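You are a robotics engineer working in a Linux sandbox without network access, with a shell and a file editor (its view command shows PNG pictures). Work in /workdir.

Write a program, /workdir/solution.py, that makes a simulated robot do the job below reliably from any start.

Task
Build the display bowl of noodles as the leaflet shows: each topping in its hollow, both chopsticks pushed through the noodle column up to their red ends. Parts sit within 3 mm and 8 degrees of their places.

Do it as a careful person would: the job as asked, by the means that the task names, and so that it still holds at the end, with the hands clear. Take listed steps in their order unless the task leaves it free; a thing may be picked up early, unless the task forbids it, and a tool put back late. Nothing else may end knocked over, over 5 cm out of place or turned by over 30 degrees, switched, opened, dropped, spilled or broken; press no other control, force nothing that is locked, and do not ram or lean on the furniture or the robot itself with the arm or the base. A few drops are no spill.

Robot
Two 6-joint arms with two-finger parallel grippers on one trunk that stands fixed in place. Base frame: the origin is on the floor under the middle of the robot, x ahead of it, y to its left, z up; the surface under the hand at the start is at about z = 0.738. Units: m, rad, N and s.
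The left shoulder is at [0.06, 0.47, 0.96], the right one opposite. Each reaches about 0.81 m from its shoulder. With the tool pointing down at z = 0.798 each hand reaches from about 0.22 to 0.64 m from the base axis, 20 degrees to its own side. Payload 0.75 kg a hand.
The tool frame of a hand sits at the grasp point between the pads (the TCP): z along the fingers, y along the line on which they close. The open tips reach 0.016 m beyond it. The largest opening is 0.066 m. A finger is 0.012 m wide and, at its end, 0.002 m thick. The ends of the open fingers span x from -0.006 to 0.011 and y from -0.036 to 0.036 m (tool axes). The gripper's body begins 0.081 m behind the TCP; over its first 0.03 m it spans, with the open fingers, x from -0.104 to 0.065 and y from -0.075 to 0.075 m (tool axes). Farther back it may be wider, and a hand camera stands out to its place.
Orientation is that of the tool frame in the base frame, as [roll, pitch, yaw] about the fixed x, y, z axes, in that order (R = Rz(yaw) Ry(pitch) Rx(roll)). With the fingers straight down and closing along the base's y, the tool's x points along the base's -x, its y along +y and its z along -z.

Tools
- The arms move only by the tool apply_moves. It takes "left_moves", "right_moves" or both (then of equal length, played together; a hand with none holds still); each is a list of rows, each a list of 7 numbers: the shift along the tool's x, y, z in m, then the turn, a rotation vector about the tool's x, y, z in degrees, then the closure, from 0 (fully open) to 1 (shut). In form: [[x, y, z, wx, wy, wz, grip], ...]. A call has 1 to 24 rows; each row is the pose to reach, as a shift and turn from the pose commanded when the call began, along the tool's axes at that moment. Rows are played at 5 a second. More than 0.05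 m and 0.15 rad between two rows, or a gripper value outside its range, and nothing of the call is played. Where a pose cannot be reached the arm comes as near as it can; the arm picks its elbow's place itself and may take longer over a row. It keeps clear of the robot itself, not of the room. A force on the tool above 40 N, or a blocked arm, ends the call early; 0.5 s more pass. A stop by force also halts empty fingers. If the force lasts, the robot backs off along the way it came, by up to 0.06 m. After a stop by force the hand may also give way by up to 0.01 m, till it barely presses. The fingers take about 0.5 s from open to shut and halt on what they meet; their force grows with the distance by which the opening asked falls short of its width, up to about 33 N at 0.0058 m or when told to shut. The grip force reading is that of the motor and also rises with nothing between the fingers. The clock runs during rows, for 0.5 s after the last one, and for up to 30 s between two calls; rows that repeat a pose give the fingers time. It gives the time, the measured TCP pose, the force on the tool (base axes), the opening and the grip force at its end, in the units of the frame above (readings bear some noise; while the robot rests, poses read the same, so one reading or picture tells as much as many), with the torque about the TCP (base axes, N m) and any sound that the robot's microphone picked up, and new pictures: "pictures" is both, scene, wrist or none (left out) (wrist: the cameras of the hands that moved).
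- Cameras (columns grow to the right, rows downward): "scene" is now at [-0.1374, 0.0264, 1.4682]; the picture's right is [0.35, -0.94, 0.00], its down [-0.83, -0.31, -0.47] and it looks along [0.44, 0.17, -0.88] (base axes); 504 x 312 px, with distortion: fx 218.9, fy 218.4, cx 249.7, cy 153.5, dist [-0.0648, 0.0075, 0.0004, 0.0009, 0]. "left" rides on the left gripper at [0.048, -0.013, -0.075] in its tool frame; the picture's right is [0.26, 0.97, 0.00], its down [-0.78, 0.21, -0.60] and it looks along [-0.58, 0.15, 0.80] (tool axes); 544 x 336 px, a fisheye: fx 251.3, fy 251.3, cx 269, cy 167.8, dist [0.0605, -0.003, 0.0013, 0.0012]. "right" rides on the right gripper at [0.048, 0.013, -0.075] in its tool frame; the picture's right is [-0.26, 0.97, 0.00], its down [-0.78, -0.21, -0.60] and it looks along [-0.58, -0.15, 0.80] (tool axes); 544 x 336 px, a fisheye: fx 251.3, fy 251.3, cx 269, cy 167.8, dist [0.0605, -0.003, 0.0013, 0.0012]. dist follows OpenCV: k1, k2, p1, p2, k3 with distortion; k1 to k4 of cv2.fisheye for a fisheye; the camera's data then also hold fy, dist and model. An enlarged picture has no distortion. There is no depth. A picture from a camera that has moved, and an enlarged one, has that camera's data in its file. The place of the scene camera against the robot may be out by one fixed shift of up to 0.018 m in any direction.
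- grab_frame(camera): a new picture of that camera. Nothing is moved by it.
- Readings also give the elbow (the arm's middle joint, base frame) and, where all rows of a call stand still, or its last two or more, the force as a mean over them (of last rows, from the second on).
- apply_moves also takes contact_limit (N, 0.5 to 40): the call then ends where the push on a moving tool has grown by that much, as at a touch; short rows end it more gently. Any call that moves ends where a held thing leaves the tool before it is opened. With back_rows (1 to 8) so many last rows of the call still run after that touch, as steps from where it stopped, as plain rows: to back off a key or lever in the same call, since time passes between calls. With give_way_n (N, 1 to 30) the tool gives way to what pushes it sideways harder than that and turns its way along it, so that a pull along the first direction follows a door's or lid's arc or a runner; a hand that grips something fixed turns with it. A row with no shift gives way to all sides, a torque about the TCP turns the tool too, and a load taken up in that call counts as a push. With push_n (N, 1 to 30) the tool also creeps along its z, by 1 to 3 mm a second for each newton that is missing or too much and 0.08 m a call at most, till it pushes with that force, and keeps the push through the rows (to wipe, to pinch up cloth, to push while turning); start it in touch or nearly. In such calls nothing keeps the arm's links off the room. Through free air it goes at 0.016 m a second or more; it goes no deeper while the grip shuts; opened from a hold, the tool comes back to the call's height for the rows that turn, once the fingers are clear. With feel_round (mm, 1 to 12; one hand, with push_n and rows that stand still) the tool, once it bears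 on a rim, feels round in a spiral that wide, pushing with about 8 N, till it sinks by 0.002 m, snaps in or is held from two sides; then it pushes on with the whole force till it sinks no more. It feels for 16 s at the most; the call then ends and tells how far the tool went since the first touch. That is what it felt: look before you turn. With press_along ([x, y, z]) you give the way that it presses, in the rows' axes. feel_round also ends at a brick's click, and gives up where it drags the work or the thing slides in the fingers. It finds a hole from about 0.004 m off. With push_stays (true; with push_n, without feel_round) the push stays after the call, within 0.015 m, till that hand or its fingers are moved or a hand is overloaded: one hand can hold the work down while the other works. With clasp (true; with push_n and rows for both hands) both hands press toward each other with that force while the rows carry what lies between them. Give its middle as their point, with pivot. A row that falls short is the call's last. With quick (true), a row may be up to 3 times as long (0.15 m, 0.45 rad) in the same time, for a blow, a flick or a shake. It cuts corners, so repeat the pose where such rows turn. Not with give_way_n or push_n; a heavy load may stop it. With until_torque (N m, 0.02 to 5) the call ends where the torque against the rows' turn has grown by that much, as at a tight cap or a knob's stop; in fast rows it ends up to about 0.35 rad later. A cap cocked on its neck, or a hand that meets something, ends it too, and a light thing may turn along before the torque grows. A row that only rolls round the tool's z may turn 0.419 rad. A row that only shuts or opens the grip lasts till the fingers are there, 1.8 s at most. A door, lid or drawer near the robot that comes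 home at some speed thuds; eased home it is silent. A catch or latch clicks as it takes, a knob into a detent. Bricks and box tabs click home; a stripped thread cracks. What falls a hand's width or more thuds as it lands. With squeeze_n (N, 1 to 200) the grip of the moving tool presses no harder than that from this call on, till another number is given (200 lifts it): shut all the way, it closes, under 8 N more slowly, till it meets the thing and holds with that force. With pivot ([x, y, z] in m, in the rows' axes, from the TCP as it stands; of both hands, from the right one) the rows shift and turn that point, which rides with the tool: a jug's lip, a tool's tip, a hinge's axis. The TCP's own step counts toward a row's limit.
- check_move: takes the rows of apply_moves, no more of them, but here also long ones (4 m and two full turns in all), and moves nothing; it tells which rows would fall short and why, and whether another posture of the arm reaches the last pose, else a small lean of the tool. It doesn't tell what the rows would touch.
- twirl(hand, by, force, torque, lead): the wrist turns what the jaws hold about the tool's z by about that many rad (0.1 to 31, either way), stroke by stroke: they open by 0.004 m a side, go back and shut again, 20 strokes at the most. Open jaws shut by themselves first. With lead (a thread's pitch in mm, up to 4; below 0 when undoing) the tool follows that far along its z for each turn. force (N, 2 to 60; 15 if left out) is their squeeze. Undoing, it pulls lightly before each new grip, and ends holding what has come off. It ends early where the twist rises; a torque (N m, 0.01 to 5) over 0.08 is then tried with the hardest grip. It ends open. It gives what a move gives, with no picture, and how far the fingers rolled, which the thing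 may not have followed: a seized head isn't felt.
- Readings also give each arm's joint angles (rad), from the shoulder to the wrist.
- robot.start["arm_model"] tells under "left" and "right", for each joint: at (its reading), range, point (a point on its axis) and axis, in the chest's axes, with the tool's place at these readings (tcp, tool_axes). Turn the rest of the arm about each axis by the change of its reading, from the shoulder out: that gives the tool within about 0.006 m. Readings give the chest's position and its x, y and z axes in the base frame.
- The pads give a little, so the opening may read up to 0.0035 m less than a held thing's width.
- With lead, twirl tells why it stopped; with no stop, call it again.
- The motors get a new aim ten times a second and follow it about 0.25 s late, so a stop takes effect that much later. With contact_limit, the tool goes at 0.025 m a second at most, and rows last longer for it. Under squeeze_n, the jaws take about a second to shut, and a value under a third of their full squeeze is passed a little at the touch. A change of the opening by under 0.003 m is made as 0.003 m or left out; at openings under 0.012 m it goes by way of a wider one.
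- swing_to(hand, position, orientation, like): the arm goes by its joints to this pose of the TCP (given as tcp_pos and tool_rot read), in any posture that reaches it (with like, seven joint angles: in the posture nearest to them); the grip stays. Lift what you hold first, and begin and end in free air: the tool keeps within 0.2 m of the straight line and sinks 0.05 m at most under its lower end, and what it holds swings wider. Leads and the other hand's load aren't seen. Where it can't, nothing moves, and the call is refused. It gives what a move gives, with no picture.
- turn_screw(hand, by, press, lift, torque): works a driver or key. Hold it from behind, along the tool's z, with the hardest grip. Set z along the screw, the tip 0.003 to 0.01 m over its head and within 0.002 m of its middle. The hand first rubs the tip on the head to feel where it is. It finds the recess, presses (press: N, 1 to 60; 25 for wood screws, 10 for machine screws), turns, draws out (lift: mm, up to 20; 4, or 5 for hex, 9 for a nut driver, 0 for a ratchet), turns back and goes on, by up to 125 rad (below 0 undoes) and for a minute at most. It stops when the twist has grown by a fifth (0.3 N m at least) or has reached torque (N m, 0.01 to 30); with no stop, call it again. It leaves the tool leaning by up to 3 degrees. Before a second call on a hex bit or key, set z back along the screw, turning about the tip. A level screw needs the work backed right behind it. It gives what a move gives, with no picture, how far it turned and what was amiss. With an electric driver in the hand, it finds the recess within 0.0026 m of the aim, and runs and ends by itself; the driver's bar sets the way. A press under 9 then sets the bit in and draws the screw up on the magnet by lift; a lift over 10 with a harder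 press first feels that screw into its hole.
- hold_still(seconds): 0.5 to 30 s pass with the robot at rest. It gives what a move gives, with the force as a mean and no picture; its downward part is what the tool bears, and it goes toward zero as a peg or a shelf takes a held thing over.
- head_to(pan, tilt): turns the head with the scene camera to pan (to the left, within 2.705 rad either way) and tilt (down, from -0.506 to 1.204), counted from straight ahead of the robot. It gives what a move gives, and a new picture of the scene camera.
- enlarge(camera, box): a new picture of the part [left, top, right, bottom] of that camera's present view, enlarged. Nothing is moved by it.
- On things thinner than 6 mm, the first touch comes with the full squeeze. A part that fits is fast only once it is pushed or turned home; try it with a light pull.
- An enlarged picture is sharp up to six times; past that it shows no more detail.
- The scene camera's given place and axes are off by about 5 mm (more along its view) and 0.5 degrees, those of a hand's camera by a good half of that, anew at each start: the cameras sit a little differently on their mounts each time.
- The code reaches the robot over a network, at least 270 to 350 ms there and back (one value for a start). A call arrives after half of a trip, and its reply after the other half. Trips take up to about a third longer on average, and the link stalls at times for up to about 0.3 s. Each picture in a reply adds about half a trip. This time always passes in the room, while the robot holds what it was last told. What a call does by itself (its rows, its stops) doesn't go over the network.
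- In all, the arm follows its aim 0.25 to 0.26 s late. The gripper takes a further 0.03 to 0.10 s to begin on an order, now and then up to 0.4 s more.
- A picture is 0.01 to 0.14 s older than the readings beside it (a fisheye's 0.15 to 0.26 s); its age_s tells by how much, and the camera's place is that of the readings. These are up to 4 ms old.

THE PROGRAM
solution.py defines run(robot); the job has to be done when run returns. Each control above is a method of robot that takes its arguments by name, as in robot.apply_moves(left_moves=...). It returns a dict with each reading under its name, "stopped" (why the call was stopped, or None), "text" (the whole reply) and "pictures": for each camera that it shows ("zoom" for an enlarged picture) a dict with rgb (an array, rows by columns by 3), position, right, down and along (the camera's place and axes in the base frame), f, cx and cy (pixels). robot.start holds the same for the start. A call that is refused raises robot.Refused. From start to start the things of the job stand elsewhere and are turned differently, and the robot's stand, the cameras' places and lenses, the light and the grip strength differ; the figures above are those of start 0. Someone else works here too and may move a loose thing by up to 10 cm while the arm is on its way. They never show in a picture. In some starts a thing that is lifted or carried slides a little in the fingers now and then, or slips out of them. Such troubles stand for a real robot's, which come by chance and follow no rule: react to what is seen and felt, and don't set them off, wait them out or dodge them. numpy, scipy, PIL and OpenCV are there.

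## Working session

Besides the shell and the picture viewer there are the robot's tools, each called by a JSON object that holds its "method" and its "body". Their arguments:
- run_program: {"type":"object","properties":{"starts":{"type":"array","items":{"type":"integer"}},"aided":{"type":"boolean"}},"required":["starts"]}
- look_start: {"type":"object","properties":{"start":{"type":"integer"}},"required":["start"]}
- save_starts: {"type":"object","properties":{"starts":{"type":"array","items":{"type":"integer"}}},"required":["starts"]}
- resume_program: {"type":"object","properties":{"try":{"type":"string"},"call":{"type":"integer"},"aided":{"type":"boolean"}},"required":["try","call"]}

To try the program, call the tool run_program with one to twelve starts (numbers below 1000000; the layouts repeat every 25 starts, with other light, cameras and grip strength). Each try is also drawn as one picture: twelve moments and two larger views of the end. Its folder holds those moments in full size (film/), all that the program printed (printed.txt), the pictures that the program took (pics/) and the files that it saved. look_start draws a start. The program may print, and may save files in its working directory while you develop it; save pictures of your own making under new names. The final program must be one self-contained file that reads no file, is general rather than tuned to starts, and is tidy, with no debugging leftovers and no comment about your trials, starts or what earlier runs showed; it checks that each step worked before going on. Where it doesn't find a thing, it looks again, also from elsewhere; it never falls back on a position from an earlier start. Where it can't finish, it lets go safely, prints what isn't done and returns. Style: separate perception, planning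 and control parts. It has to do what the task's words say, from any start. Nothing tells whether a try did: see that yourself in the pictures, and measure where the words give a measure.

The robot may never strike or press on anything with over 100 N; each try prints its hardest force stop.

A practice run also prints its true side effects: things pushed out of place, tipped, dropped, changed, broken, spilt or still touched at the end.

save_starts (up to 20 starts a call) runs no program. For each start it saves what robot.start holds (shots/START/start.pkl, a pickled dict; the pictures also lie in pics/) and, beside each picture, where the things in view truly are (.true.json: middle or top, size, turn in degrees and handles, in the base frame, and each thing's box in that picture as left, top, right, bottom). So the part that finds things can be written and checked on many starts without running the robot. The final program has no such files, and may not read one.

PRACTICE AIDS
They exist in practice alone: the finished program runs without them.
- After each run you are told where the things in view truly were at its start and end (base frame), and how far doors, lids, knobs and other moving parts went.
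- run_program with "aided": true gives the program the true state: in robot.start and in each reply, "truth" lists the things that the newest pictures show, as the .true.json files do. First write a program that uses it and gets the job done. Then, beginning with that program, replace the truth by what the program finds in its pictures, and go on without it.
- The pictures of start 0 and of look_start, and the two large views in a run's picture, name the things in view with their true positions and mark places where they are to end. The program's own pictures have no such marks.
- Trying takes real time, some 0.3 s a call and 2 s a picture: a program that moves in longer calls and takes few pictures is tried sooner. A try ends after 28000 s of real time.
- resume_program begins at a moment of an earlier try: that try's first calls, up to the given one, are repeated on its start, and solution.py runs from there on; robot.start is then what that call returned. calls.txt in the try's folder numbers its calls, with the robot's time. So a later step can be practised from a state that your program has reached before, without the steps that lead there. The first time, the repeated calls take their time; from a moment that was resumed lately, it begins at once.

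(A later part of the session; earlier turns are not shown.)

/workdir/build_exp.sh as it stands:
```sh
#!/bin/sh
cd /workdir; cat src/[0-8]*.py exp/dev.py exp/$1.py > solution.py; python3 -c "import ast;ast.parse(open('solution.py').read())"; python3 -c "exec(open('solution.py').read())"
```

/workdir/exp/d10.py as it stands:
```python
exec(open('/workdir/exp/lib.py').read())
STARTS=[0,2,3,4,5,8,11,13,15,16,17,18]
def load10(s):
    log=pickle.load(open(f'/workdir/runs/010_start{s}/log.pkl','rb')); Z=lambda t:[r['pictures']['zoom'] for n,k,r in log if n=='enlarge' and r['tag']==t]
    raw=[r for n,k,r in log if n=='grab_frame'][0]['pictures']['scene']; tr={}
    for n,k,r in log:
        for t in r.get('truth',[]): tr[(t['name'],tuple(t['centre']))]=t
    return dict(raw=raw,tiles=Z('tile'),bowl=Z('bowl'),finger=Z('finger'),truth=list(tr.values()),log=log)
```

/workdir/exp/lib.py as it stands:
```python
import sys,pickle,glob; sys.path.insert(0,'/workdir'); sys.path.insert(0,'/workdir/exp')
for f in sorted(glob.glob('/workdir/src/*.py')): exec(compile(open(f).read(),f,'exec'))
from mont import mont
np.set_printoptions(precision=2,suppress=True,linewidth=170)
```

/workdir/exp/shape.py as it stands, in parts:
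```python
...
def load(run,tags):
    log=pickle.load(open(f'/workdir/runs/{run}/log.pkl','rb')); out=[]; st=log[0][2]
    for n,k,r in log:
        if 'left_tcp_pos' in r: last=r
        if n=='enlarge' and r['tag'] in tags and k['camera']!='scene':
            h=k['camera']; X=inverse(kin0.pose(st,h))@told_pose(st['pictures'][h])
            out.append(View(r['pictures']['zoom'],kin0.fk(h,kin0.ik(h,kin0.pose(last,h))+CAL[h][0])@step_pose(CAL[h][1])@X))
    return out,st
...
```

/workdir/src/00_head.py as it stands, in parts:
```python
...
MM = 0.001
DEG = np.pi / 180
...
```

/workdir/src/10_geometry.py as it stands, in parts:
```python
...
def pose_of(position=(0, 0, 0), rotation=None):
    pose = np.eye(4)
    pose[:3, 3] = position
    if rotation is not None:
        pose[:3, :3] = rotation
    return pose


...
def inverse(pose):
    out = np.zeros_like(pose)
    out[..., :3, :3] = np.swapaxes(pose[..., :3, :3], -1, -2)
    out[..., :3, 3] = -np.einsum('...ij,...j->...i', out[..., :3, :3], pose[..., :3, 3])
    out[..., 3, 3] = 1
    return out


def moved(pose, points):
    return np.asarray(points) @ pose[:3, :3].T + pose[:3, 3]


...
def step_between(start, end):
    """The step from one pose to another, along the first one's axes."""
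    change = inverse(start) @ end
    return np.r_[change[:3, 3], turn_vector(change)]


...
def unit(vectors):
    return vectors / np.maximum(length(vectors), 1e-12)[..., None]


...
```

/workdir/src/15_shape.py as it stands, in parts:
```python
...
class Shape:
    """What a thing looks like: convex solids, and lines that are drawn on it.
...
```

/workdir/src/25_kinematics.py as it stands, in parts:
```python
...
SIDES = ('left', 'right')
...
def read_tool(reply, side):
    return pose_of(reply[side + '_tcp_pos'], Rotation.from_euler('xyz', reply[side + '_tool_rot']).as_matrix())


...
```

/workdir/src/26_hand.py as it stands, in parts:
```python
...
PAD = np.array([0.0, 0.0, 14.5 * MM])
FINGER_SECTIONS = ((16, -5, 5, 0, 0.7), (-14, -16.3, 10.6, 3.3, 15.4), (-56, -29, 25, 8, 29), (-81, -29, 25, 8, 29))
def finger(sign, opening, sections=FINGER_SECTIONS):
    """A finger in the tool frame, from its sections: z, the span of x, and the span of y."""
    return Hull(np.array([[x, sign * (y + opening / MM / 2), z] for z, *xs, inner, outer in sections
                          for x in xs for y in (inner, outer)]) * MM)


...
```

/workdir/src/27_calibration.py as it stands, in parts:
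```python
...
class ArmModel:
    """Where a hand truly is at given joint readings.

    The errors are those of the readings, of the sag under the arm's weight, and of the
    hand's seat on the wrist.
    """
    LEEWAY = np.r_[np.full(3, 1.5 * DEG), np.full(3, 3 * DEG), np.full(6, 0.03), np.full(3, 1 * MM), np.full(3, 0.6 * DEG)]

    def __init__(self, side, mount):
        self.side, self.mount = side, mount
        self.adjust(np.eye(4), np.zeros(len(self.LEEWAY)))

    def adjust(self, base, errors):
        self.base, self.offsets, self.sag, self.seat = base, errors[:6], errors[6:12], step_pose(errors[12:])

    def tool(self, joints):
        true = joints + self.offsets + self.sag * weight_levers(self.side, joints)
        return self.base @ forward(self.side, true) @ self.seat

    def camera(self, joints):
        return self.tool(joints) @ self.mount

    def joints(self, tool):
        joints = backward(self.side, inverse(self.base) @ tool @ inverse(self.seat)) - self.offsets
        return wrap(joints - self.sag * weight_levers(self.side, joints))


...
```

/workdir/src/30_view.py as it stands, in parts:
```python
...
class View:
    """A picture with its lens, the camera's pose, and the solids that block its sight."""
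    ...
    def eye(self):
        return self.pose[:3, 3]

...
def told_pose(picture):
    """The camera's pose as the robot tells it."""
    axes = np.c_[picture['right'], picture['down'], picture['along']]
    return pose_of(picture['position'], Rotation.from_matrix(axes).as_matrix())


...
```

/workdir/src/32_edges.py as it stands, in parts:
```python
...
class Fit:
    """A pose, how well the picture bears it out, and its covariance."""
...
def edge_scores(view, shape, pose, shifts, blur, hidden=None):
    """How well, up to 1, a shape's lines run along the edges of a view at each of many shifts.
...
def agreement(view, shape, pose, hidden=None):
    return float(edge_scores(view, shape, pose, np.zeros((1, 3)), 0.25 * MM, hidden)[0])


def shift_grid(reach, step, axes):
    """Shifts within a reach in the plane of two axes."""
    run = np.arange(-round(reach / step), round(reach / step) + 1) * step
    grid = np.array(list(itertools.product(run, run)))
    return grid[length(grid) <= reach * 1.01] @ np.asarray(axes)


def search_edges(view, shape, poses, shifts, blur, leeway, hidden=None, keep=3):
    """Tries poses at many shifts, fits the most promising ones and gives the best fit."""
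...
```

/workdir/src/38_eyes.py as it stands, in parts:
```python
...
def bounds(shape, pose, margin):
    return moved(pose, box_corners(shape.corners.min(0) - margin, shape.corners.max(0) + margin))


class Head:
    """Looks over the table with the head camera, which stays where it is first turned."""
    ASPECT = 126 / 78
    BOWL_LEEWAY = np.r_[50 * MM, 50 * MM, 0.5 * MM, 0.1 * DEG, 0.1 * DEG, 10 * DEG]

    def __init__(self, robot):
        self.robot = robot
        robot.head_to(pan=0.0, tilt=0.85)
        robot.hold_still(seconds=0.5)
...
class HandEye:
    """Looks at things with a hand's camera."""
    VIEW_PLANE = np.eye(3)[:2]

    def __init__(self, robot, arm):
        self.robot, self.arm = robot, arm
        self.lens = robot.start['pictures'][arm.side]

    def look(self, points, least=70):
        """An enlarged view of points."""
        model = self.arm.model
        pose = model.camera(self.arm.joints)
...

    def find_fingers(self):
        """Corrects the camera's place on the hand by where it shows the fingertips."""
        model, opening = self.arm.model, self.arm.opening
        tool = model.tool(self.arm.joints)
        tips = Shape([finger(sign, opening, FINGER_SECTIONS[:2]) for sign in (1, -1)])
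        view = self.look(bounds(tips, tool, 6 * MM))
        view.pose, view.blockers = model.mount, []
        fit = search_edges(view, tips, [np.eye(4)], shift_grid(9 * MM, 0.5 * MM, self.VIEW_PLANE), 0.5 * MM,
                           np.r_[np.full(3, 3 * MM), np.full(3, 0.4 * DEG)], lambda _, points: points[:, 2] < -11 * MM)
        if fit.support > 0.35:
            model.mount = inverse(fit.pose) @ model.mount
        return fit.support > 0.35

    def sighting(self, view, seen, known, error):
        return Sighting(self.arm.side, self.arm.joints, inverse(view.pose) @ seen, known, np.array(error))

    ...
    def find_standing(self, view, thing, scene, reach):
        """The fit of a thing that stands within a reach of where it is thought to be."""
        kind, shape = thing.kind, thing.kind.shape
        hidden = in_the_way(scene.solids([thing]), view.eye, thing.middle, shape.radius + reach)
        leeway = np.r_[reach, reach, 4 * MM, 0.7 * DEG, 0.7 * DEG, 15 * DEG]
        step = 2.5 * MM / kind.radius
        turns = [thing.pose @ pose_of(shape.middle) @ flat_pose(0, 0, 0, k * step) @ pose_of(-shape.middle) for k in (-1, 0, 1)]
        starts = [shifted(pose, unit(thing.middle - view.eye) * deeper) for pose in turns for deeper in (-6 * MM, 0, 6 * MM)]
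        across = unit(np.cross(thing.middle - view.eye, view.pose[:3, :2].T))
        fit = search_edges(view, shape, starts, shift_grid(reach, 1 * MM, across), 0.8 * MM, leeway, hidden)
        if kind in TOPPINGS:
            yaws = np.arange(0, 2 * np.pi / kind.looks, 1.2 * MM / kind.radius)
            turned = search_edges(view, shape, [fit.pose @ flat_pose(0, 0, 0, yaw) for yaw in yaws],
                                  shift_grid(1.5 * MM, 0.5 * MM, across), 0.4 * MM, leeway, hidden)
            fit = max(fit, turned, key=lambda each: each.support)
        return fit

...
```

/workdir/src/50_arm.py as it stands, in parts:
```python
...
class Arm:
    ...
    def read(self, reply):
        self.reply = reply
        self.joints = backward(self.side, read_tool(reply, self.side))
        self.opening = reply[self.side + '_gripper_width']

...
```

View /workdir/pics/a.png

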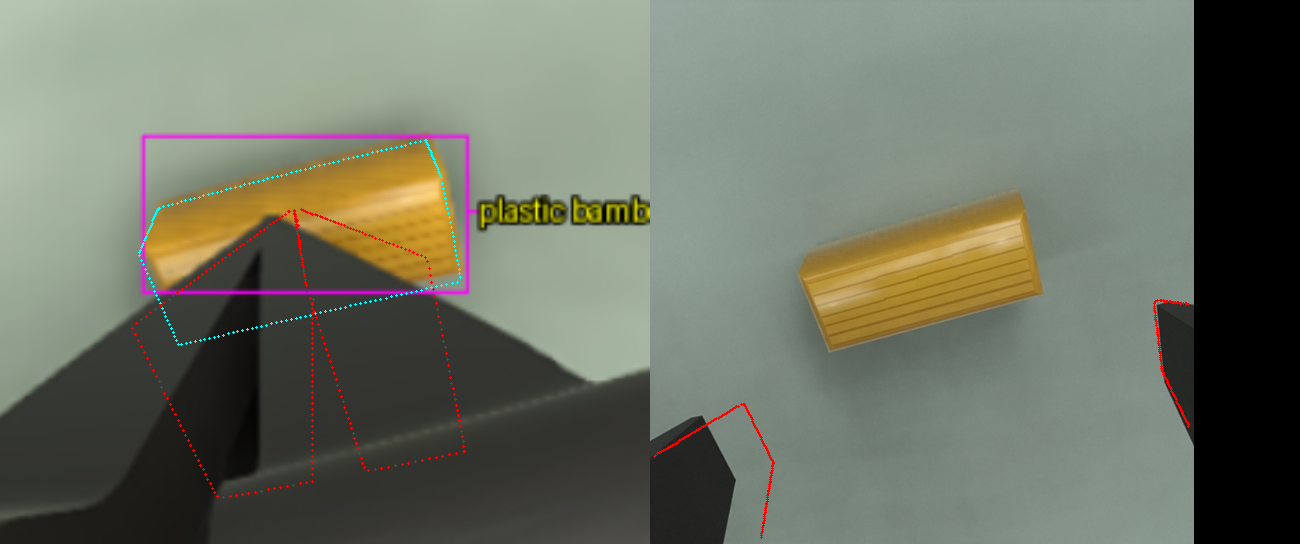

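```bash
cd /workdir && python3 - <<'EOF'
p='/workdir/src/38_eyes.py'; s=open(p).read()
a=s.index('    def find_fingers'); b=s.index('    def sighting')
s=s[:a]+'''    def find_fingers(self):
        """Corrects the camera's place on the hand by where it shows the fingertips."""
        model, opening = self.arm.model, self.arm.opening
        view = self.look(bounds(fingertips(opening), self.arm.tool, 9 * MM))
        view.pose, view.blockers = model.mount, []
        fit = fit_fingertips(view, opening)
        if fit.support > 0.5:
            model.mount = inverse(fit.pose) @ model.mount
        return fit.support > 0.5

'''+s[b:]
s=s.replace("    VIEW_PLANE = np.eye(3)[:2]\n","")
s=s.replace('''class Head:''','''def across_sight(view, point):
    """Two axes across the line of sight to a point."""
    first = unit(np.cross(point - view.eye, view.pose[:3, 1]))
    return np.array([first, unit(np.cross(point - view.eye, first))])


def fingertips(opening, signs=(1, -1)):
    return Shape([finger(sign, opening, FINGER_SECTIONS[:2]) for sign in signs])


def fit_fingertips(view, opening):
    """Where a view in the tool frame shows the fingertips; the support is that of the worse one."""
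    def root(pose):
        return lambda _, points: moved(inverse(pose), points)[:, 2] < -11 * MM

    starts = [pose_of(unit(PAD - view.eye) * deeper * MM) for deeper in range(-14, 15, 2)]
    shifts = shift_grid(10 * MM, 0.7 * MM, across_sight(view, PAD))
    start = max(starts, key=lambda pose: edge_scores(view, fingertips(opening), pose, shifts, 0.6 * MM, root(pose)).max())
    leeway = np.r_[np.full(3, 3 * MM), np.full(3, 0.3 * DEG)]
    pose = search_edges(view, fingertips(opening), [start], shifts, 0.6 * MM, leeway, root(start)).pose
    return Fit(pose, min(agreement(view, fingertips(opening, [sign]), pose, root(pose)) for sign in (1, -1)))


class Head:''')
s=s.replace("across = unit(np.cross(thing.middle - view.eye, view.pose[:3, :2].T))","across = across_sight(view, thing.middle)")
open(p,'w').write(s)
EOF
cat > exp/t_f2.py <<'EOF'
exec(open('/workdir/exp/d10.py').read())
for s in STARTS:
    d=load10(s); st=d['log'][0][2]
    for h,z in zip(SIDES,d['finger']):
        X=inverse(read_tool(st,h))@told_pose(st['pictures'][h]); v=View(z,X); w=st[h+'_gripper_width']
        f=fit_fingertips(v,w); print(s,h,round(f.support,2),step_between(np.eye(4),f.pose)*[1e3,1e3,1e3,57,57,57])
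EOF
python3 exp/t_f2.py; ./build_exp.sh x1
```

```text
0 left 0.97 [ 6.58  0.88 -4.37 -0.05  0.02  0.34]
0 right 0.97 [-2.51  0.69  3.37 -0.02  0.05 -0.14]
2 left 0.97 [ 1.41 -0.54 -1.33 -0.11  0.07  0.4 ]
2 right 0.84 [ 1.77 -2.51 -2.18 -0.05  0.08 -0.28]
3 left 0.96 [ 6.27 -3.9  -4.14 -0.09  0.04  0.06]
3 right 0.88 [ 2.47 -1.86 -0.77 -0.06  0.05 -0.29]
4 left 0.97 [ 1.69 -1.44  2.12  0.03  0.11  0.07]
4 right 0.95 [ 1.43 -3.61  4.73 -0.08  0.06 -0.21]
5 left 0.92 [ 7.6   1.31 -4.   -0.13  0.19  0.43]
5 right 0.95 [ 2.95 -1.23  0.15  0.11  0.16 -0.46]
8 left 0.9 [ 7.66  3.34 -5.86  0.23 -0.01  0.23]
8 right 0.91 [ 5.34 -2.22 -2.1  -0.25 -0.05 -0.05]
11 left 0.94 [ 7.28  2.75 -2.44  0.2   0.01  0.28]
11 right 0.92 [ 1.18 -0.84  1.67 -0.11 -0.02 -0.07]
13 left 0.98 [ 4.01 -3.37  0.79  0.08  0.   -0.  ]
13 right 0.96 [ 2.45 -6.29  1.47 -0.1  -0.07 -0.24]
15 left 0.97 [4.13 2.19 3.28 0.17 0.13 0.07]
15 right 0.95 [ 3.95 -3.4  -7.17 -0.22  0.1  -0.09]
16 left 0.97 [ 7.6  -3.12 -3.18  0.02  0.07 -0.04]
16 right 0.92 [ 1.55  2.96 -1.71 -0.09 -0.04  0.08]
17 left 0.97 [ 4.9  -0.32 -2.16  0.13  0.02  0.04]
17 right 0.9 [ 1.37 -2.75 -4.35 -0.15  0.06 -0.16]
18 left 0.94 [ 4.98 -2.53  0.34  0.07  0.05  0.07]
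18 right 0.89 [ 3.83 -1.84  0.69 -0.1   0.15 -0.21]
```

```bash
cd /workdir && sed -i 's/np.full(3, 1 \* MM), np.full(3, 0.6 \* DEG)\]/np.full(3, 3 * MM), np.full(3, 0.6 * DEG)]/' src/27_calibration.py && sed -i 's/fit.support > 0.5/fit.support > 0.65/' src/38_eyes.py && ./build_exp.sh x1
```

```text
(no output)
```

{"method": "run_program", "body": {"starts": [15,17], "aided": true}}

```text
start 15: the program ran to its end; ended at 423 s after 206 calls; force stops 0; side effects: none; picture: runs/012_start15/film.png
truly, at the start (base frame, m): red display bowl middle [0.444, -0.116, 0.786], turned -85.0 degrees; plastic pork slice middle [0.338, 0.37, 0.751], turned -178.0 degrees; plastic pork slice middle [0.277, 0.09, 0.751], turned 125.0 degrees; plastic pork slice middle [0.348, 0.181, 0.751], turned -12.0 degrees; plastic egg half middle [0.41, 0.097, 0.752], turned 128.0 degrees; plastic egg half middle [0.623, 0.337, 0.752], turned -94.0 degrees; plastic fish cake middle [0.652, 0.098, 0.751], turned -63.0 degrees; plastic fish cake middle [0.353, 0.293, 0.751], turned -107.0 degrees; plastic mushroom middle [0.294, 0.255, 0.754], turned 158.0 degrees; plastic sweetcorn heap middle [0.653, -0.278, 0.751], turned 91.0 degrees; plastic butter cube middle [0.461, -0.357, 0.751], turned 49.0 degrees; plastic spring onion heap middle [0.332, -0.349, 0.751], turned 146.0 degrees; plastic bamboo shoot middle [0.495, -0.288, 0.752], turned -142.0 degrees; plastic bamboo shoot middle [0.431, -0.526, 0.752], turned 176.0 degrees; plastic seaweed sheet middle [0.532, 0.184, 0.781], turned -69.0 degrees; plastic seaweed sheet middle [0.504, 0.259, 0.781], turned -69.0 degrees
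truly, at the end (base frame, m): red display bowl middle [0.446, -0.119, 0.786], turned -84.0 degrees; plastic pork slice middle [0.338, 0.37, 0.751], turned -178.0 degrees; plastic pork slice middle [0.36, -0.118, 0.817], turned -97.0 degrees; plastic pork slice middle [0.384, -0.059, 0.817], turned 177.0 degrees; plastic egg half middle [0.41, 0.097, 0.752], turned 128.0 degrees; plastic egg half middle [0.623, 0.337, 0.752], turned -94.0 degrees; plastic fish cake middle [0.652, 0.098, 0.751], turned -63.0 degrees; plastic fish cake middle [0.353, 0.293, 0.751], turned -107.0 degrees; plastic mushroom middle [0.294, 0.255, 0.754], turned 158.0 degrees; plastic sweetcorn heap middle [0.481, -0.202, 0.817], turned 45.0 degrees; plastic butter cube middle [0.461, -0.357, 0.751], turned 49.0 degrees; plastic spring onion heap middle [0.513, -0.165, 0.817], turned -125.0 degrees; plastic bamboo shoot middle [0.501, -0.091, 0.818], turned -174.0 degrees; plastic bamboo shoot middle [0.504, -0.122, 0.818], turned 6.0 degrees; plastic seaweed sheet middle [0.532, 0.184, 0.781], turned -69.0 degrees; plastic seaweed sheet middle [0.504, 0.259, 0.781], turned -69.0 degrees
 -1.   -1.    1.    1.  ]
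        follow [ 0.39  3.43 -1.41 -0.    2.5   2.99] [-0.33  1.   -1.    1.   -1.   -1.  ]
        follow [ -0.15   0.24  -1.22   2.09  -4.06 -10.02] [-0.33 -1.   -1.   -1.   -1.   -1.  ]
        follow [ 0.3  -1.09  0.25 -5.37  5.22  5.21] [-0.33 -1.   -1.   -1.    1.    1.  ]
      settle False 183 [-0.85 -0.82  0.25] [-0.16  0.29 -0.03]
width 0.0403
        follow [ 6.04 -3.56  3.41  2.86 -2.56  9.55] [ 1.  1.  1. -1. -1.  1.]
   [188] held 0.88 [ 0.68  0.63  0.72  1.5  -1.58 -0.04] sd [0.12 0.19 0.18 0.98 0.56 0.62]
   [188] bowl (70, array([ 2.67,  0.11,  0.23, -0.01, -0.09,  0.28]))
        follow [ -2.66   5.37  -5.49   9.47   5.59 -14.02] [-1.    1.   -0.97  1.   -1.   -1.  ]
        follow [-2.55 -0.47 -0.05 -0.45 -5.09  0.52] [ 1. -1.  1. -1. -1.  1.]
        follow [ 1.77 -3.3   5.18 -0.2  -2.42  1.44] [ 1. -1.  1.  1.  1. -1.]
        follow [-0.06  0.99 -1.05  0.61  8.81  2.42] [ 1. -1.  1. -1. -1.  1.]
        follow [ 0.21  0.27 -1.71 -5.31 -0.81  0.97] [ 1. -1.  1. -1. -1. -1.]
      settle False 193 [1.17 0.03 0.93] [ 0.1  -0.35  0.2 ]
-- snap 193 t=385.3
   [194] held 0.88 [-0.15 -0.16 -0.18 -0.95  0.52  0.14] sd [0.23 0.2  0.24 1.03 0.96 0.64]
   [194] bowl (60, array([ 2.14,  0.23, -0.35, -0.18, -0.4 ,  0.2 ]))
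seen [ 0.35  0.81  9.88 -0.33  0.72  0.37]
        follow [ 0.24  0.54  0.11  7.55  4.71 -1.66] [ 1. -1.  1.  1.  1.  1.]
        follow [-0.33  0.53 -0.85  3.3  -2.24 -3.8 ] [ 1. -1.  1. -1. -1.  1.]
        follow [ 0.37 -1.11  0.79 -3.8  -3.96  1.08] [ 1. -1.  1. -1.  1.  1.]
        follow [ 0.8  -1.02  0.25 -1.95  3.68  6.86] [ 1. -1.  1.  1.  1.  1.]
      settle False 198 [-0.4  -0.53  1.11] [ 0.51  0.74 -0.25]
before [ 0.34 -0.58 10.11 -0.49  0.75 -0.24] [3.8, 1.6, -5.5]
        follow [ 0.42 -7.75 -5.59 -2.62  5.36  1.86] [ 1.  1.  1. -1. -1.  1.]
down [-0.17  2.16  5.56  0.54 -0.01 -0.09] [-0.9, -0.4, 12.0]
        follow [  0.52 -13.46  -8.95  -2.6    9.94  -1.66] [ 1.  1.  1. -1. -1.  1.]
down [-0.33  3.27  5.33  0.77 -0.02  0.02] [-2.7, -2.1, 14.3]
feel [ 0.4   4.9  -0.08  2.16 -0.    3.15] None ['stopped', 'text', 'time', 'the right tool went since the first touch', 'truth', 'pictures'] 411.6
        follow [ 4.29 14.77 22.14 14.13  7.64 -5.01] [ 0.45 -1.   -1.    1.    1.   -1.  ]
   [204] standing sweetcorn 0.91 [ 2.49  1.57  0.09 -0.06 -0.04 22.6 ]
[('plastic sweetcorn heap', [0.481, -0.202, 0.817], 0)]
        follow [ 12.63   0.23  -7.45 -12.5   11.88  13.32] [-1. -1.  1.  1.  1.  1.]

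start 17: the program ran to its end; ended at 366 s after 194 calls; force stops 0; side effects: none; picture: runs/012_start17/film.png
truly, at the start (base frame, m): red display bowl middle [0.442, 0.088, 0.782], turned -90.0 degrees; plastic pork slice middle [0.325, 0.387, 0.747], turned 66.0 degrees; plastic pork slice middle [0.483, 0.469, 0.747], turned 115.0 degrees; plastic pork slice middle [0.263, 0.477, 0.747], turned -5.0 degrees; plastic egg half middle [0.411, 0.349, 0.748], turned -14.0 degrees; plastic egg half middle [0.667, 0.33, 0.748], turned 52.0 degrees; plastic fish cake middle [0.402, 0.412, 0.747], turned 129.0 degrees; plastic fish cake middle [0.33, 0.526, 0.747], turned 133.0 degrees; plastic mushroom middle [0.57, 0.512, 0.75], turned 150.0 degrees; plastic sweetcorn heap middle [0.369, -0.292, 0.747], turned -7.0 degrees; plastic butter cube middle [0.578, -0.081, 0.747], turned 113.0 degrees; plastic spring onion heap middle [0.356, -0.119, 0.747], turned 179.0 degrees; plastic bamboo shoot middle [0.449, -0.094, 0.748], turned 129.0 degrees; plastic bamboo shoot middle [0.252, 0.076, 0.748], turned -32.0 degrees; plastic seaweed sheet middle [0.529, 0.309, 0.777], turned -86.0 degrees; plastic seaweed sheet middle [0.523, 0.388, 0.777], turned -86.0 degrees
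truly, at the end (base frame, m): red display bowl middle [0.442, 0.088, 0.782], turned -90.0 degrees; plastic pork slice middle [0.325, 0.387, 0.747], turned 66.0 degrees; plastic pork slice middle [0.355, 0.097, 0.813], turned 56.0 degrees; plastic pork slice middle [0.263, 0.477, 0.747], turned -5.0 degrees; plastic egg half middle [0.371, 0.039, 0.814], turned 34.0 degrees; plastic egg half middle [0.667, 0.33, 0.748], turned 52.0 degrees; plastic fish cake middle [0.412, 0.068, 0.813], turned 97.0 degrees; plastic fish cake middle [0.414, 0.114, 0.813], turned 142.0 degrees; plastic mushroom middle [0.503, 0.153, 0.816], turned 118.0 degrees; plastic sweetcorn heap middle [0.468, 0.003, 0.813], turned -73.0 degrees; plastic spring onion heap middle [0.356, -0.119, 0.747], turned 179.0 degrees; plastic bamboo shoot middle [0.449, -0.094, 0.748], turned 129.0 degrees; plastic bamboo shoot middle [0.252, 0.076, 0.748], turned -32.0 degrees; plastic seaweed sheet middle [0.529, 0.309, 0.777], turned -86.0 degrees; plastic seaweed sheet middle [0.523, 0.388, 0.777], turned -86.0 degrees; plastic noodle column middle [0.301, -0.234, 0.805], turned -110.0 degrees
    follow [-4.59  3.91 -3.72 -2.36  3.73 -3.44] [ 1.  1.  1. -1. -1. -1.]
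        follow [ 4.72  1.87 -0.43 -1.82  2.72  4.66] [ 1.  1.  1.  1.  1. -1.]
        follow [ 0.26 -0.31  1.52 -3.83 -1.04  4.64] [ 1.  1.  1. -1. -1.  1.]
      settle True 172 [-0.27 -0.74 -1.62] [-0.33  0.24 -0.01]
        follow [ 2.86 -0.69 -3.42  5.36 -4.14 -2.01] [ 0.03  1.    1.    1.   -1.   -1.  ]
        follow [-0.21  0.63 -3.34 -3.01  6.1  -0.49] [-1.  1.  1. -1.  1.  1.]
      settle True 174 [ 0.21 -0.3   0.76] [-0.07  0.11  0.22]
width 0.0403
        follow [ 1.32 -4.72 21.75  2.52 -5.67  5.64] [ 1.  1.  1.  1. -1.  1.]
   [177] held 0.91 [-0.19  0.25 -0.66  0.19 -0.39 -0.17] sd [0.21 0.23 0.24 1.01 1.03 0.62]
   [177] bowl (94, array([-0.7 , -0.3 ,  0.55, -0.24, -0.48,  0.14]))
        follow [-1.65 -2.02 -6.58 -0.95  0.02 -2.37] [-1.  1. -1.  1. -1. -1.]
        follow [-1.06  8.24 -3.47 -0.03  0.51 -2.55] [ 1.  1.  1.  1. -1.  1.]
        follow [-0.99  6.37 -7.77  1.39  3.63  0.02] [ 1. -1.  1.  1. -1.  1.]
        follow [ 0.14 -2.54  2.51 -0.78  6.84  1.23] [ 1. -1.  1.  1.  1. -1.]
        follow [ 0.14 -2.45 -0.83  2.   -6.78  0.25] [ 1. -1.  1.  1. -1. -1.]
      settle False 182 [1.36 1.56 1.58] [ 0.42 -0.16 -0.11]
-- snap 182 t=345.3
   [183] held 0.89 [ 0.09 -0.07 -0.08 -0.09 -0.42  0.05] sd [0.21 0.24 0.24 1.03 1.04 0.64]
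   [183] bowl (92, array([ 0.02, -0.45, -0.89, -0.  , -0.18,  0.  ]))
seen [-1.08  2.08 12.05  0.08 -0.11 -0.01]
        follow [  0.51   4.44 -11.12  -4.13   5.57   4.73] [ 1. -1.  1.  1. -1. -1.]
        follow [-0.3  -1.76  4.21  1.25  0.48 -4.46] [ 1. -1.  1. -1.  1. -1.]
        follow [ 0.48 -0.94  1.95 -5.49 -1.76  2.65] [ 1. -1.  1. -1. -1.  1.]
        follow [-0.42 -0.11 -0.48  6.48 -2.1  -4.87] [ 1. -1.  1.  1. -1. -1.]
      settle False 187 [-0.2   1.13  0.79] [ 0.08 -0.02  0.09]
before [-1.14  0.13  9.79  0.04  0.07  0.09] [13.1, 13.1, -4.2]
        follow [ -1.56   3.68 -11.83   4.16   7.99  -5.37] [-1.  1.  1.  1. -1. -1.]
down [-0.55  1.03  1.61  0.    0.2   0.25] [1.6, 1.7, 4.2]
        follow [-1.8  -4.64 -5.94  4.7   6.83 -4.98] [-1.  1.  1.  1. -1. -1.]
down [-0.4   0.99  0.85  0.16  0.32  0.19] [5.0, 4.7, 9.2]
        follow [ -0.33   4.91 -10.83   0.81  10.32   3.7 ] [-0.27 -1.   -1.   -1.    1.    1.  ]
   [192] standing sweetcorn 0.88 [-0.4   1.08  0.37  0.04 -0.1   0.34]
[('plastic sweetcorn heap', [0.468, 0.003, 0.813], 0)]
        follow [ -1.48   3.24   7.64   2.07 -14.18  -5.95] [-1. -1.  1. -1.  1. -1.]
```

```bash
cd /workdir; for s in 15 17; do grep -v -e follow -e settle -e snap -e width runs/012_start$s/printed.txt | sed -e "s/\['stopped.*'pictures'\]//" -e 's/ sd .*//' -e 's/array//' | cut -c1-130 | tail -n +13; done | grep -v -e '^seen' | head -150; python3 -c "
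import pickle
L=pickle.load(open('runs/012_start15/log.pkl','rb'))
for i,(n,name,k,r) in enumerate(L):
    if 'feel_round' in k: print(n,r['time']-L[i-1][3]['time'],r.get('the right tool went since the first touch'),r.get('the left tool went since the first touch'))
"
```

```text
 -0.73 -0.61 -0.    0.04 -0.18 -0.   -0.12  0.    1.2   0.05  0.44 -0.24 -0.22 -0.12]
bamboo shoot right 0.05114475470517955
   [42] standing bamboo shoot 0.90 [-1.44 -0.18 -1.19 -1.63 -0.08  0.23]
   [52] held 0.90 [ 0.17 -0.11  0.3   0.37 -1.5   0.31]
   [52] bowl (108, ([ 0.12, -0.09, -0.01,  0.04,  0.03,  0.01]))
   [58] held 0.76 [ 0.07  0.05 -0.1   0.37 -1.07  0.43]
   [58] bowl (84, ([-0.09, -0.04, -0.54,  0.13,  0.05, -0.02]))
before [ 0.15 -0.23  9.85 -0.18 -1.55  0.14] [0.2, 1.1, 2.1]
down [ 0.71  0.1   5.41  0.07  0.14 -0.2 ] [13.3, 11.3, -1.2]
down [ 0.4   0.47  1.69  0.26  0.53 -0.13] [2.1, 1.5, 7.0]
   [64] standing bamboo shoot 0.69 [ 3.02  0.8  -6.42  0.08  0.05  1.18]
[('plastic bamboo shoot', [0.502, -0.119, 0.818], 0)]
bamboo shoot right 0.6833267943079433
   [68] standing bamboo shoot 0.82 [ -0.7    0.28   0.15  -0.08   1.06 179.51]
   [77] held 0.93 [-0.01  0.05  0.    0.74  0.25 -0.18]
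   [77] bowl (113, ([-0.14, -0.26,  0.27, -0.11, -0.29,  0.02]))
   [83] held 0.86 [ 0.12  0.01 -0.11  0.25 -0.77  0.11]
   [83] bowl (116, ([-0.18, -0.03, -0.28,  0.02,  0.05, -0.1 ]))
before [-0.36  0.14 10.96  0.72 -0.74  0.16] [0.8, 0.0, -6.5]
down [-0.33 -1.07  5.32 -0.46  0.15  0.67] [18.3, 12.0, 1.4]
down [ 0.5  -0.68  0.84 -0.37  0.26  0.15] [-1.0, -2.8, 6.1]
   [88] standing bamboo shoot 0.81 [ 0.59 -0.73 -0.04 -0.07 -0.05  0.29]
[('plastic bamboo shoot', [0.499, -0.088, 0.818], 0)]
pork slice right 0.15709042949659682
   [91] standing pork slice 0.90 [-0.09  0.04  1.73  0.12  0.05 -8.57]
   [101] held 0.86 [ 1.   -0.92  1.38 -0.54 -0.61 -2.27]
   [101] bowl (88, ([ 0.06,  0.23,  0.61, -0.12, -0.03,  0.01]))
   [107] held 0.87 [ 0.08 -0.1   0.13 -0.23 -0.27 -1.58]
   [107] bowl (54, ([-0.47,  0.52, -0.29, -0.14,  0.19,  0.13]))
before [ 0.34 -1.61  8.39  0.05 -0.04  0.07] [-3.4, -4.1, 3.0]
down [-2.8  -1.08  6.13  0.3   0.96  0.52] [-9.4, -10.0, 10.5]
down [-3.5  -0.52  5.93  0.34  1.07  0.97] [-7.6, -10.3, 17.4]
feel [ 2.94 -1.1  -0.02  0.62  1.23 -0.01] stopped in row 2 (right hand): it sank and bears again, or is held from two sides; the 
   [117] standing pork slice 0.86 [ 3.27 -1.25  0.12 -0.12 -0.15 -1.2 ]
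[('plastic pork slice', [0.356, -0.117, 0.817], 0)]
pork slice left 0.7802770992736143
   [121] standing pork slice 0.85 [ 0.08 -2.22  1.   -0.02 -0.14 -6.34]
   [129] held 0.87 [ 0.18 -0.1   0.37  0.25  0.03 -0.57]
   [129] bowl (61, ([ 2.35, -0.54,  0.63,  0.11, -0.13,  1.19]))
   [135] held 0.88 [-0.07  0.    0.09  0.04  0.22 -0.34]
   [135] bowl (59, ([ 0.8 , -0.38,  0.28,  0.01,  0.01,  0.95]))
before [ 0.13 -0.06  7.24  0.08  0.2   0.07] [2.9, -5.3, -4.5]
down [ 0.39 -0.08 -0.14 -0.31 -0.01 -0.1 ] [1.3, -3.4, 3.1]
down [-0.27  0.73 -0.36  0.03  0.1   0.09] [7.2, -15.2, 10.4]
   [141] standing pork slice 0.84 [-0.01  0.58 -0.54  0.05  0.12  2.01]
[('plastic pork slice', [0.381, -0.057, 0.817], 0)]
spring onion right 0.19645231464619253
   [147] standing spring onion 0.88 [ 0.89  1.78  0.5   1.04 -0.78  2.14]
   [158] held 0.79 [ 0.1  -1.13  1.29 -4.92 -0.41  0.16]
   [158] bowl (69, ([ 0.97, -1.13, -0.69, -0.03, -0.21,  1.4 ]))
   [163] held 0.79 [ 0.24 -0.08  0.19  0.25 -0.99 -0.32]
   [163] bowl (67, ([ 0.45, -0.41, -0.4 , -0.19, -0.24,  1.04]))
before [-0.56  0.02  9.08 -0.27 -0.78 -0.05] [-7.3, -4.3, 0.5]
down [-0.31 -0.7   3.34 -0.26 -0.17  0.03] [-0.4, -1.1, 10.1]
down [-0.33 -1.02  3.46 -0.26  0.11 -0.15] [0.8, -0.2, 12.9]
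feel [-1.28  2.19  0.89 -1.08  0.62 -1.31] None  345.4
   [173] standing spring onion 0.60 [ 1.18  2.45  7.49  0.27  0.07 83.97]
[('plastic spring onion heap', [0.508, -0.162, 0.825], 33)]
sweetcorn right 0.6901802876947496
   [176] standing sweetcorn 0.93 [-1.16 -0.17  0.28 -0.04 -0.01 -0.47]
   [188] held 0.88 [ 0.68  0.63  0.72  1.5  -1.58 -0.04]
   [188] bowl (70, ([ 2.67,  0.11,  0.23, -0.01, -0.09,  0.28]))
   [194] held 0.88 [-0.15 -0.16 -0.18 -0.95  0.52  0.14]
   [194] bowl (60, ([ 2.14,  0.23, -0.35, -0.18, -0.4 ,  0.2 ]))
before [ 0.34 -0.58 10.11 -0.49  0.75 -0.24] [3.8, 1.6, -5.5]
down [-0.17  2.16  5.56  0.54 -0.01 -0.09] [-0.9, -0.4, 12.0]
down [-0.33  3.27  5.33  0.77 -0.02  0.02] [-2.7, -2.1, 14.3]
feel [ 0.4   4.9  -0.08  2.16 -0.    3.15] None  411.6
   [204] standing sweetcorn 0.91 [ 2.49  1.57  0.09 -0.06 -0.04 22.6 ]
[('plastic sweetcorn heap', [0.481, -0.202, 0.817], 0)]
 -0.38  0.83  0.   -0.04 -0.02 -0.   -0.07  0.    1.32  0.28 -0.19  0.1   0.12  0.15]
fish cake left 0.00011832338019863104
   [44] standing fish cake 0.93 [  0.74   1.23   0.06   0.19  -0.12 -55.53]
   [53] held 0.91 [ 0.18  0.8  -0.44  0.01 -0.48  0.37]
   [53] bowl (103, ([-0.1 , -0.3 , -0.1 , -0.05, -0.1 , -0.  ]))
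   [59] held 0.93 [-0.02 -0.08 -0.02 -0.39  0.04  0.18]
   [59] bowl (99, ([ 0.94,  1.19, -0.04,  0.29, -0.17,  0.18]))
before [ 1.75 -2.86 10.91 -0.13  0.04 -0.06] [-10.7, 12.0, -0.5]
down [-0.5  -2.8   5.59 -0.2   0.33  0.33] [-1.1, 0.2, 10.0]
down [-2.41 -3.68  5.57 -0.4   0.83  0.33] [-3.8, 4.9, 15.7]
feel [ 0.66  0.83 -0.4  -0.76  1.35  0.68] stopped in row 2 (left hand): it sank and bears again, or is held from two sides; the c
   [69] standing fish cake 0.95 [ 0.81  0.44 -0.14  0.22 -0.09  0.27]
[('plastic fish cake', [0.413, 0.068, 0.813], 0)]
fish cake left 0.008667861710945097
   [72] standing fish cake 0.95 [-0.68  0.55  0.8  -0.29 -0.1  15.97]
   [81] held 0.86 [ 0.15 -0.15 -0.36 -0.52 -0.3   0.55]
   [81] bowl (73, ([ 0.32,  0.38, -0.09,  0.  , -0.05, -0.12]))
   [85] held 0.90 [-0.03 -0.06  0.01 -0.35  0.07  0.14]
   [85] bowl (85, ([ 0.25,  0.04,  0.26,  0.14, -0.07, -0.06]))
before [-0.26 -0.01  9.89 -0.5  -0.13  0.3 ] [-11.3, 11.1, 0.1]
down [-0.42  2.19  5.39  0.29  0.31 -0.45] [1.4, -1.0, 9.8]
down [-1.84  2.22  5.08  0.35  0.65 -0.5 ] [3.6, -4.7, 16.0]
feel [ 0.63 -0.04 -0.51  0.33  0.62  1.37] stopped in row 2 (left hand): it sank and bears again, or is held from two sides; the c
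   [91] standing fish cake 0.95 [ 0.92 -0.08 -0.2   0.16  0.05  1.51]
[('plastic fish cake', [0.414, 0.115, 0.813], 0)]
egg half left 0.00014648797762428827
   [94] standing egg half 0.88 [ 0.17 -0.72  0.47  0.22 -0.35 -2.53]
   [99] held 0.81 [ 0.89  0.03  0.9   0.14  0.16 -0.35]
   [99] bowl (60, ([ 0.06,  0.38, -0.11, -0.19,  0.  , -0.07]))
   [105] held 0.88 [ 0.13  0.   -0.16  0.01 -0.36 -0.35]
   [105] bowl (59, ([-0.18, -0.01,  0.35, -0.12,  0.02,  0.09]))
before [ 0.06 -0.58  8.25  0.7   0.55  0.06] [-2.3, 3.1, 0.2]
down [-0.21  0.81 -0.08  0.23 -0.33 -0.37] [8.3, -10.6, -0.5]
down [-0.22  0.55 -0.58 -0.06 -0.29 -0.37] [6.7, -7.9, 12.8]
   [114] standing egg half 0.88 [-0.39  0.58 -0.27 -0.12  0.01 -1.15]
[('plastic egg half', [0.371, 0.039, 0.814], 0)]
pork slice left 0.00016505614095084384
   [117] standing pork slice 0.88 [-0.24  1.08  0.24 -0.05 -0.15  0.36]
   [123] held 0.87 [ 0.09 -0.07 -0.06  0.02  0.04 -0.61]
   [123] bowl (93, ([-0.01, -0.12, -0.09, -0.16, -0.05,  0.02]))
   [129] held 0.88 [-0.02  0.02  0.03  0.03  0.05 -0.71]
   [129] bowl (61, ([-0.5 , -1.19, -1.06, -0.24,  0.12,  0.  ]))
before [-1.85  0.08  9.15 -0.12  0.02 -0.02] [1.6, -2.2, -5.5]
down [ 0.1  -0.73  1.04 -0.22 -0.18 -0.04] [1.3, -1.4, 5.9]
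down [-0.21 -0.74  0.34 -0.44 -0.15  0.07] [2.4, -2.8, 14.1]
   [138] standing pork slice 0.87 [-0.38 -0.99  0.26 -0.2  -0.14 -1.26]
[('plastic pork slice', [0.355, 0.097, 0.813], 0)]
mushroom left 0.00021014532437354052
   [141] standing mushroom 0.81 [ -2.55   0.04   1.41   0.08  -0.87 119.92]
   [150] held 0.84 [ 0.1   0.97 -1.11 -0.16 -0.63  0.14]
   [150] bowl (92, ([ 0.47, -0.49,  1.89,  0.24, -0.11,  0.12]))
   [156] held 0.79 [ 0.    0.04  0.64 -0.94 -0.28  0.05]
   [156] bowl (75, ([-0.26, -0.48, -0.41,  0.04,  0.04,  0.13]))
before [ 0.14 -0.42  9.17  0.54  0.18  0.37] [-15.4, 10.9, -1.1]
down [-0.43  0.21  1.35  0.03  0.16 -0.06] [-5.4, 4.5, 4.6]
down [-0.66  0.03  1.24 -0.09  0.27 -0.06] [3.5, -2.0, 10.9]
   [165] standing mushroom 0.86 [-0.66 -0.34  0.66 -0.16 -0.17 -0.25]
[('plastic mushroom', [0.503, 0.153, 0.816], 0)]
sweetcorn right 1.2005897095424267
   [169] standing sweetcorn 0.95 [-1.73  1.85  1.21  0.   -0.02  1.72]
   [177] held 0.91 [-0.19  0.25 -0.66  0.19 -0.39 -0.17]
   [177] bowl (94, ([-0.7 , -0.3 ,  0.55, -0.24, -0.48,  0.14]))
   [183] held 0.89 [ 0.09 -0.07 -0.08 -0.09 -0.42  0.05]
   [183] bowl (92, ([ 0.02, -0.45, -0.89, -0.  , -0.18,  0.  ]))
before [-1.14  0.13  9.79  0.04  0.07  0.09] [13.1, 13.1, -4.2]
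down [-0.55  1.03  1.61  0.    0.2   0.25] [1.6, 1.7, 4.2]
down [-0.4   0.99  0.85  0.16  0.32  0.19] [5.0, 4.7, 9.2]
   [192] standing sweetcorn 0.88 [-0.4   1.08  0.37  0.04 -0.1   0.34]
[('plastic sweetcorn heap', [0.468, 0.003, 0.813], 0)]
114 6.5 [-0.0007, -0.0065, -0.0056] None
170 17.099999999999966 [-0.0013, -0.003, -0.0026] None
201 17.100000000000023 [0.0013, -0.0004, -0.0055] None
```

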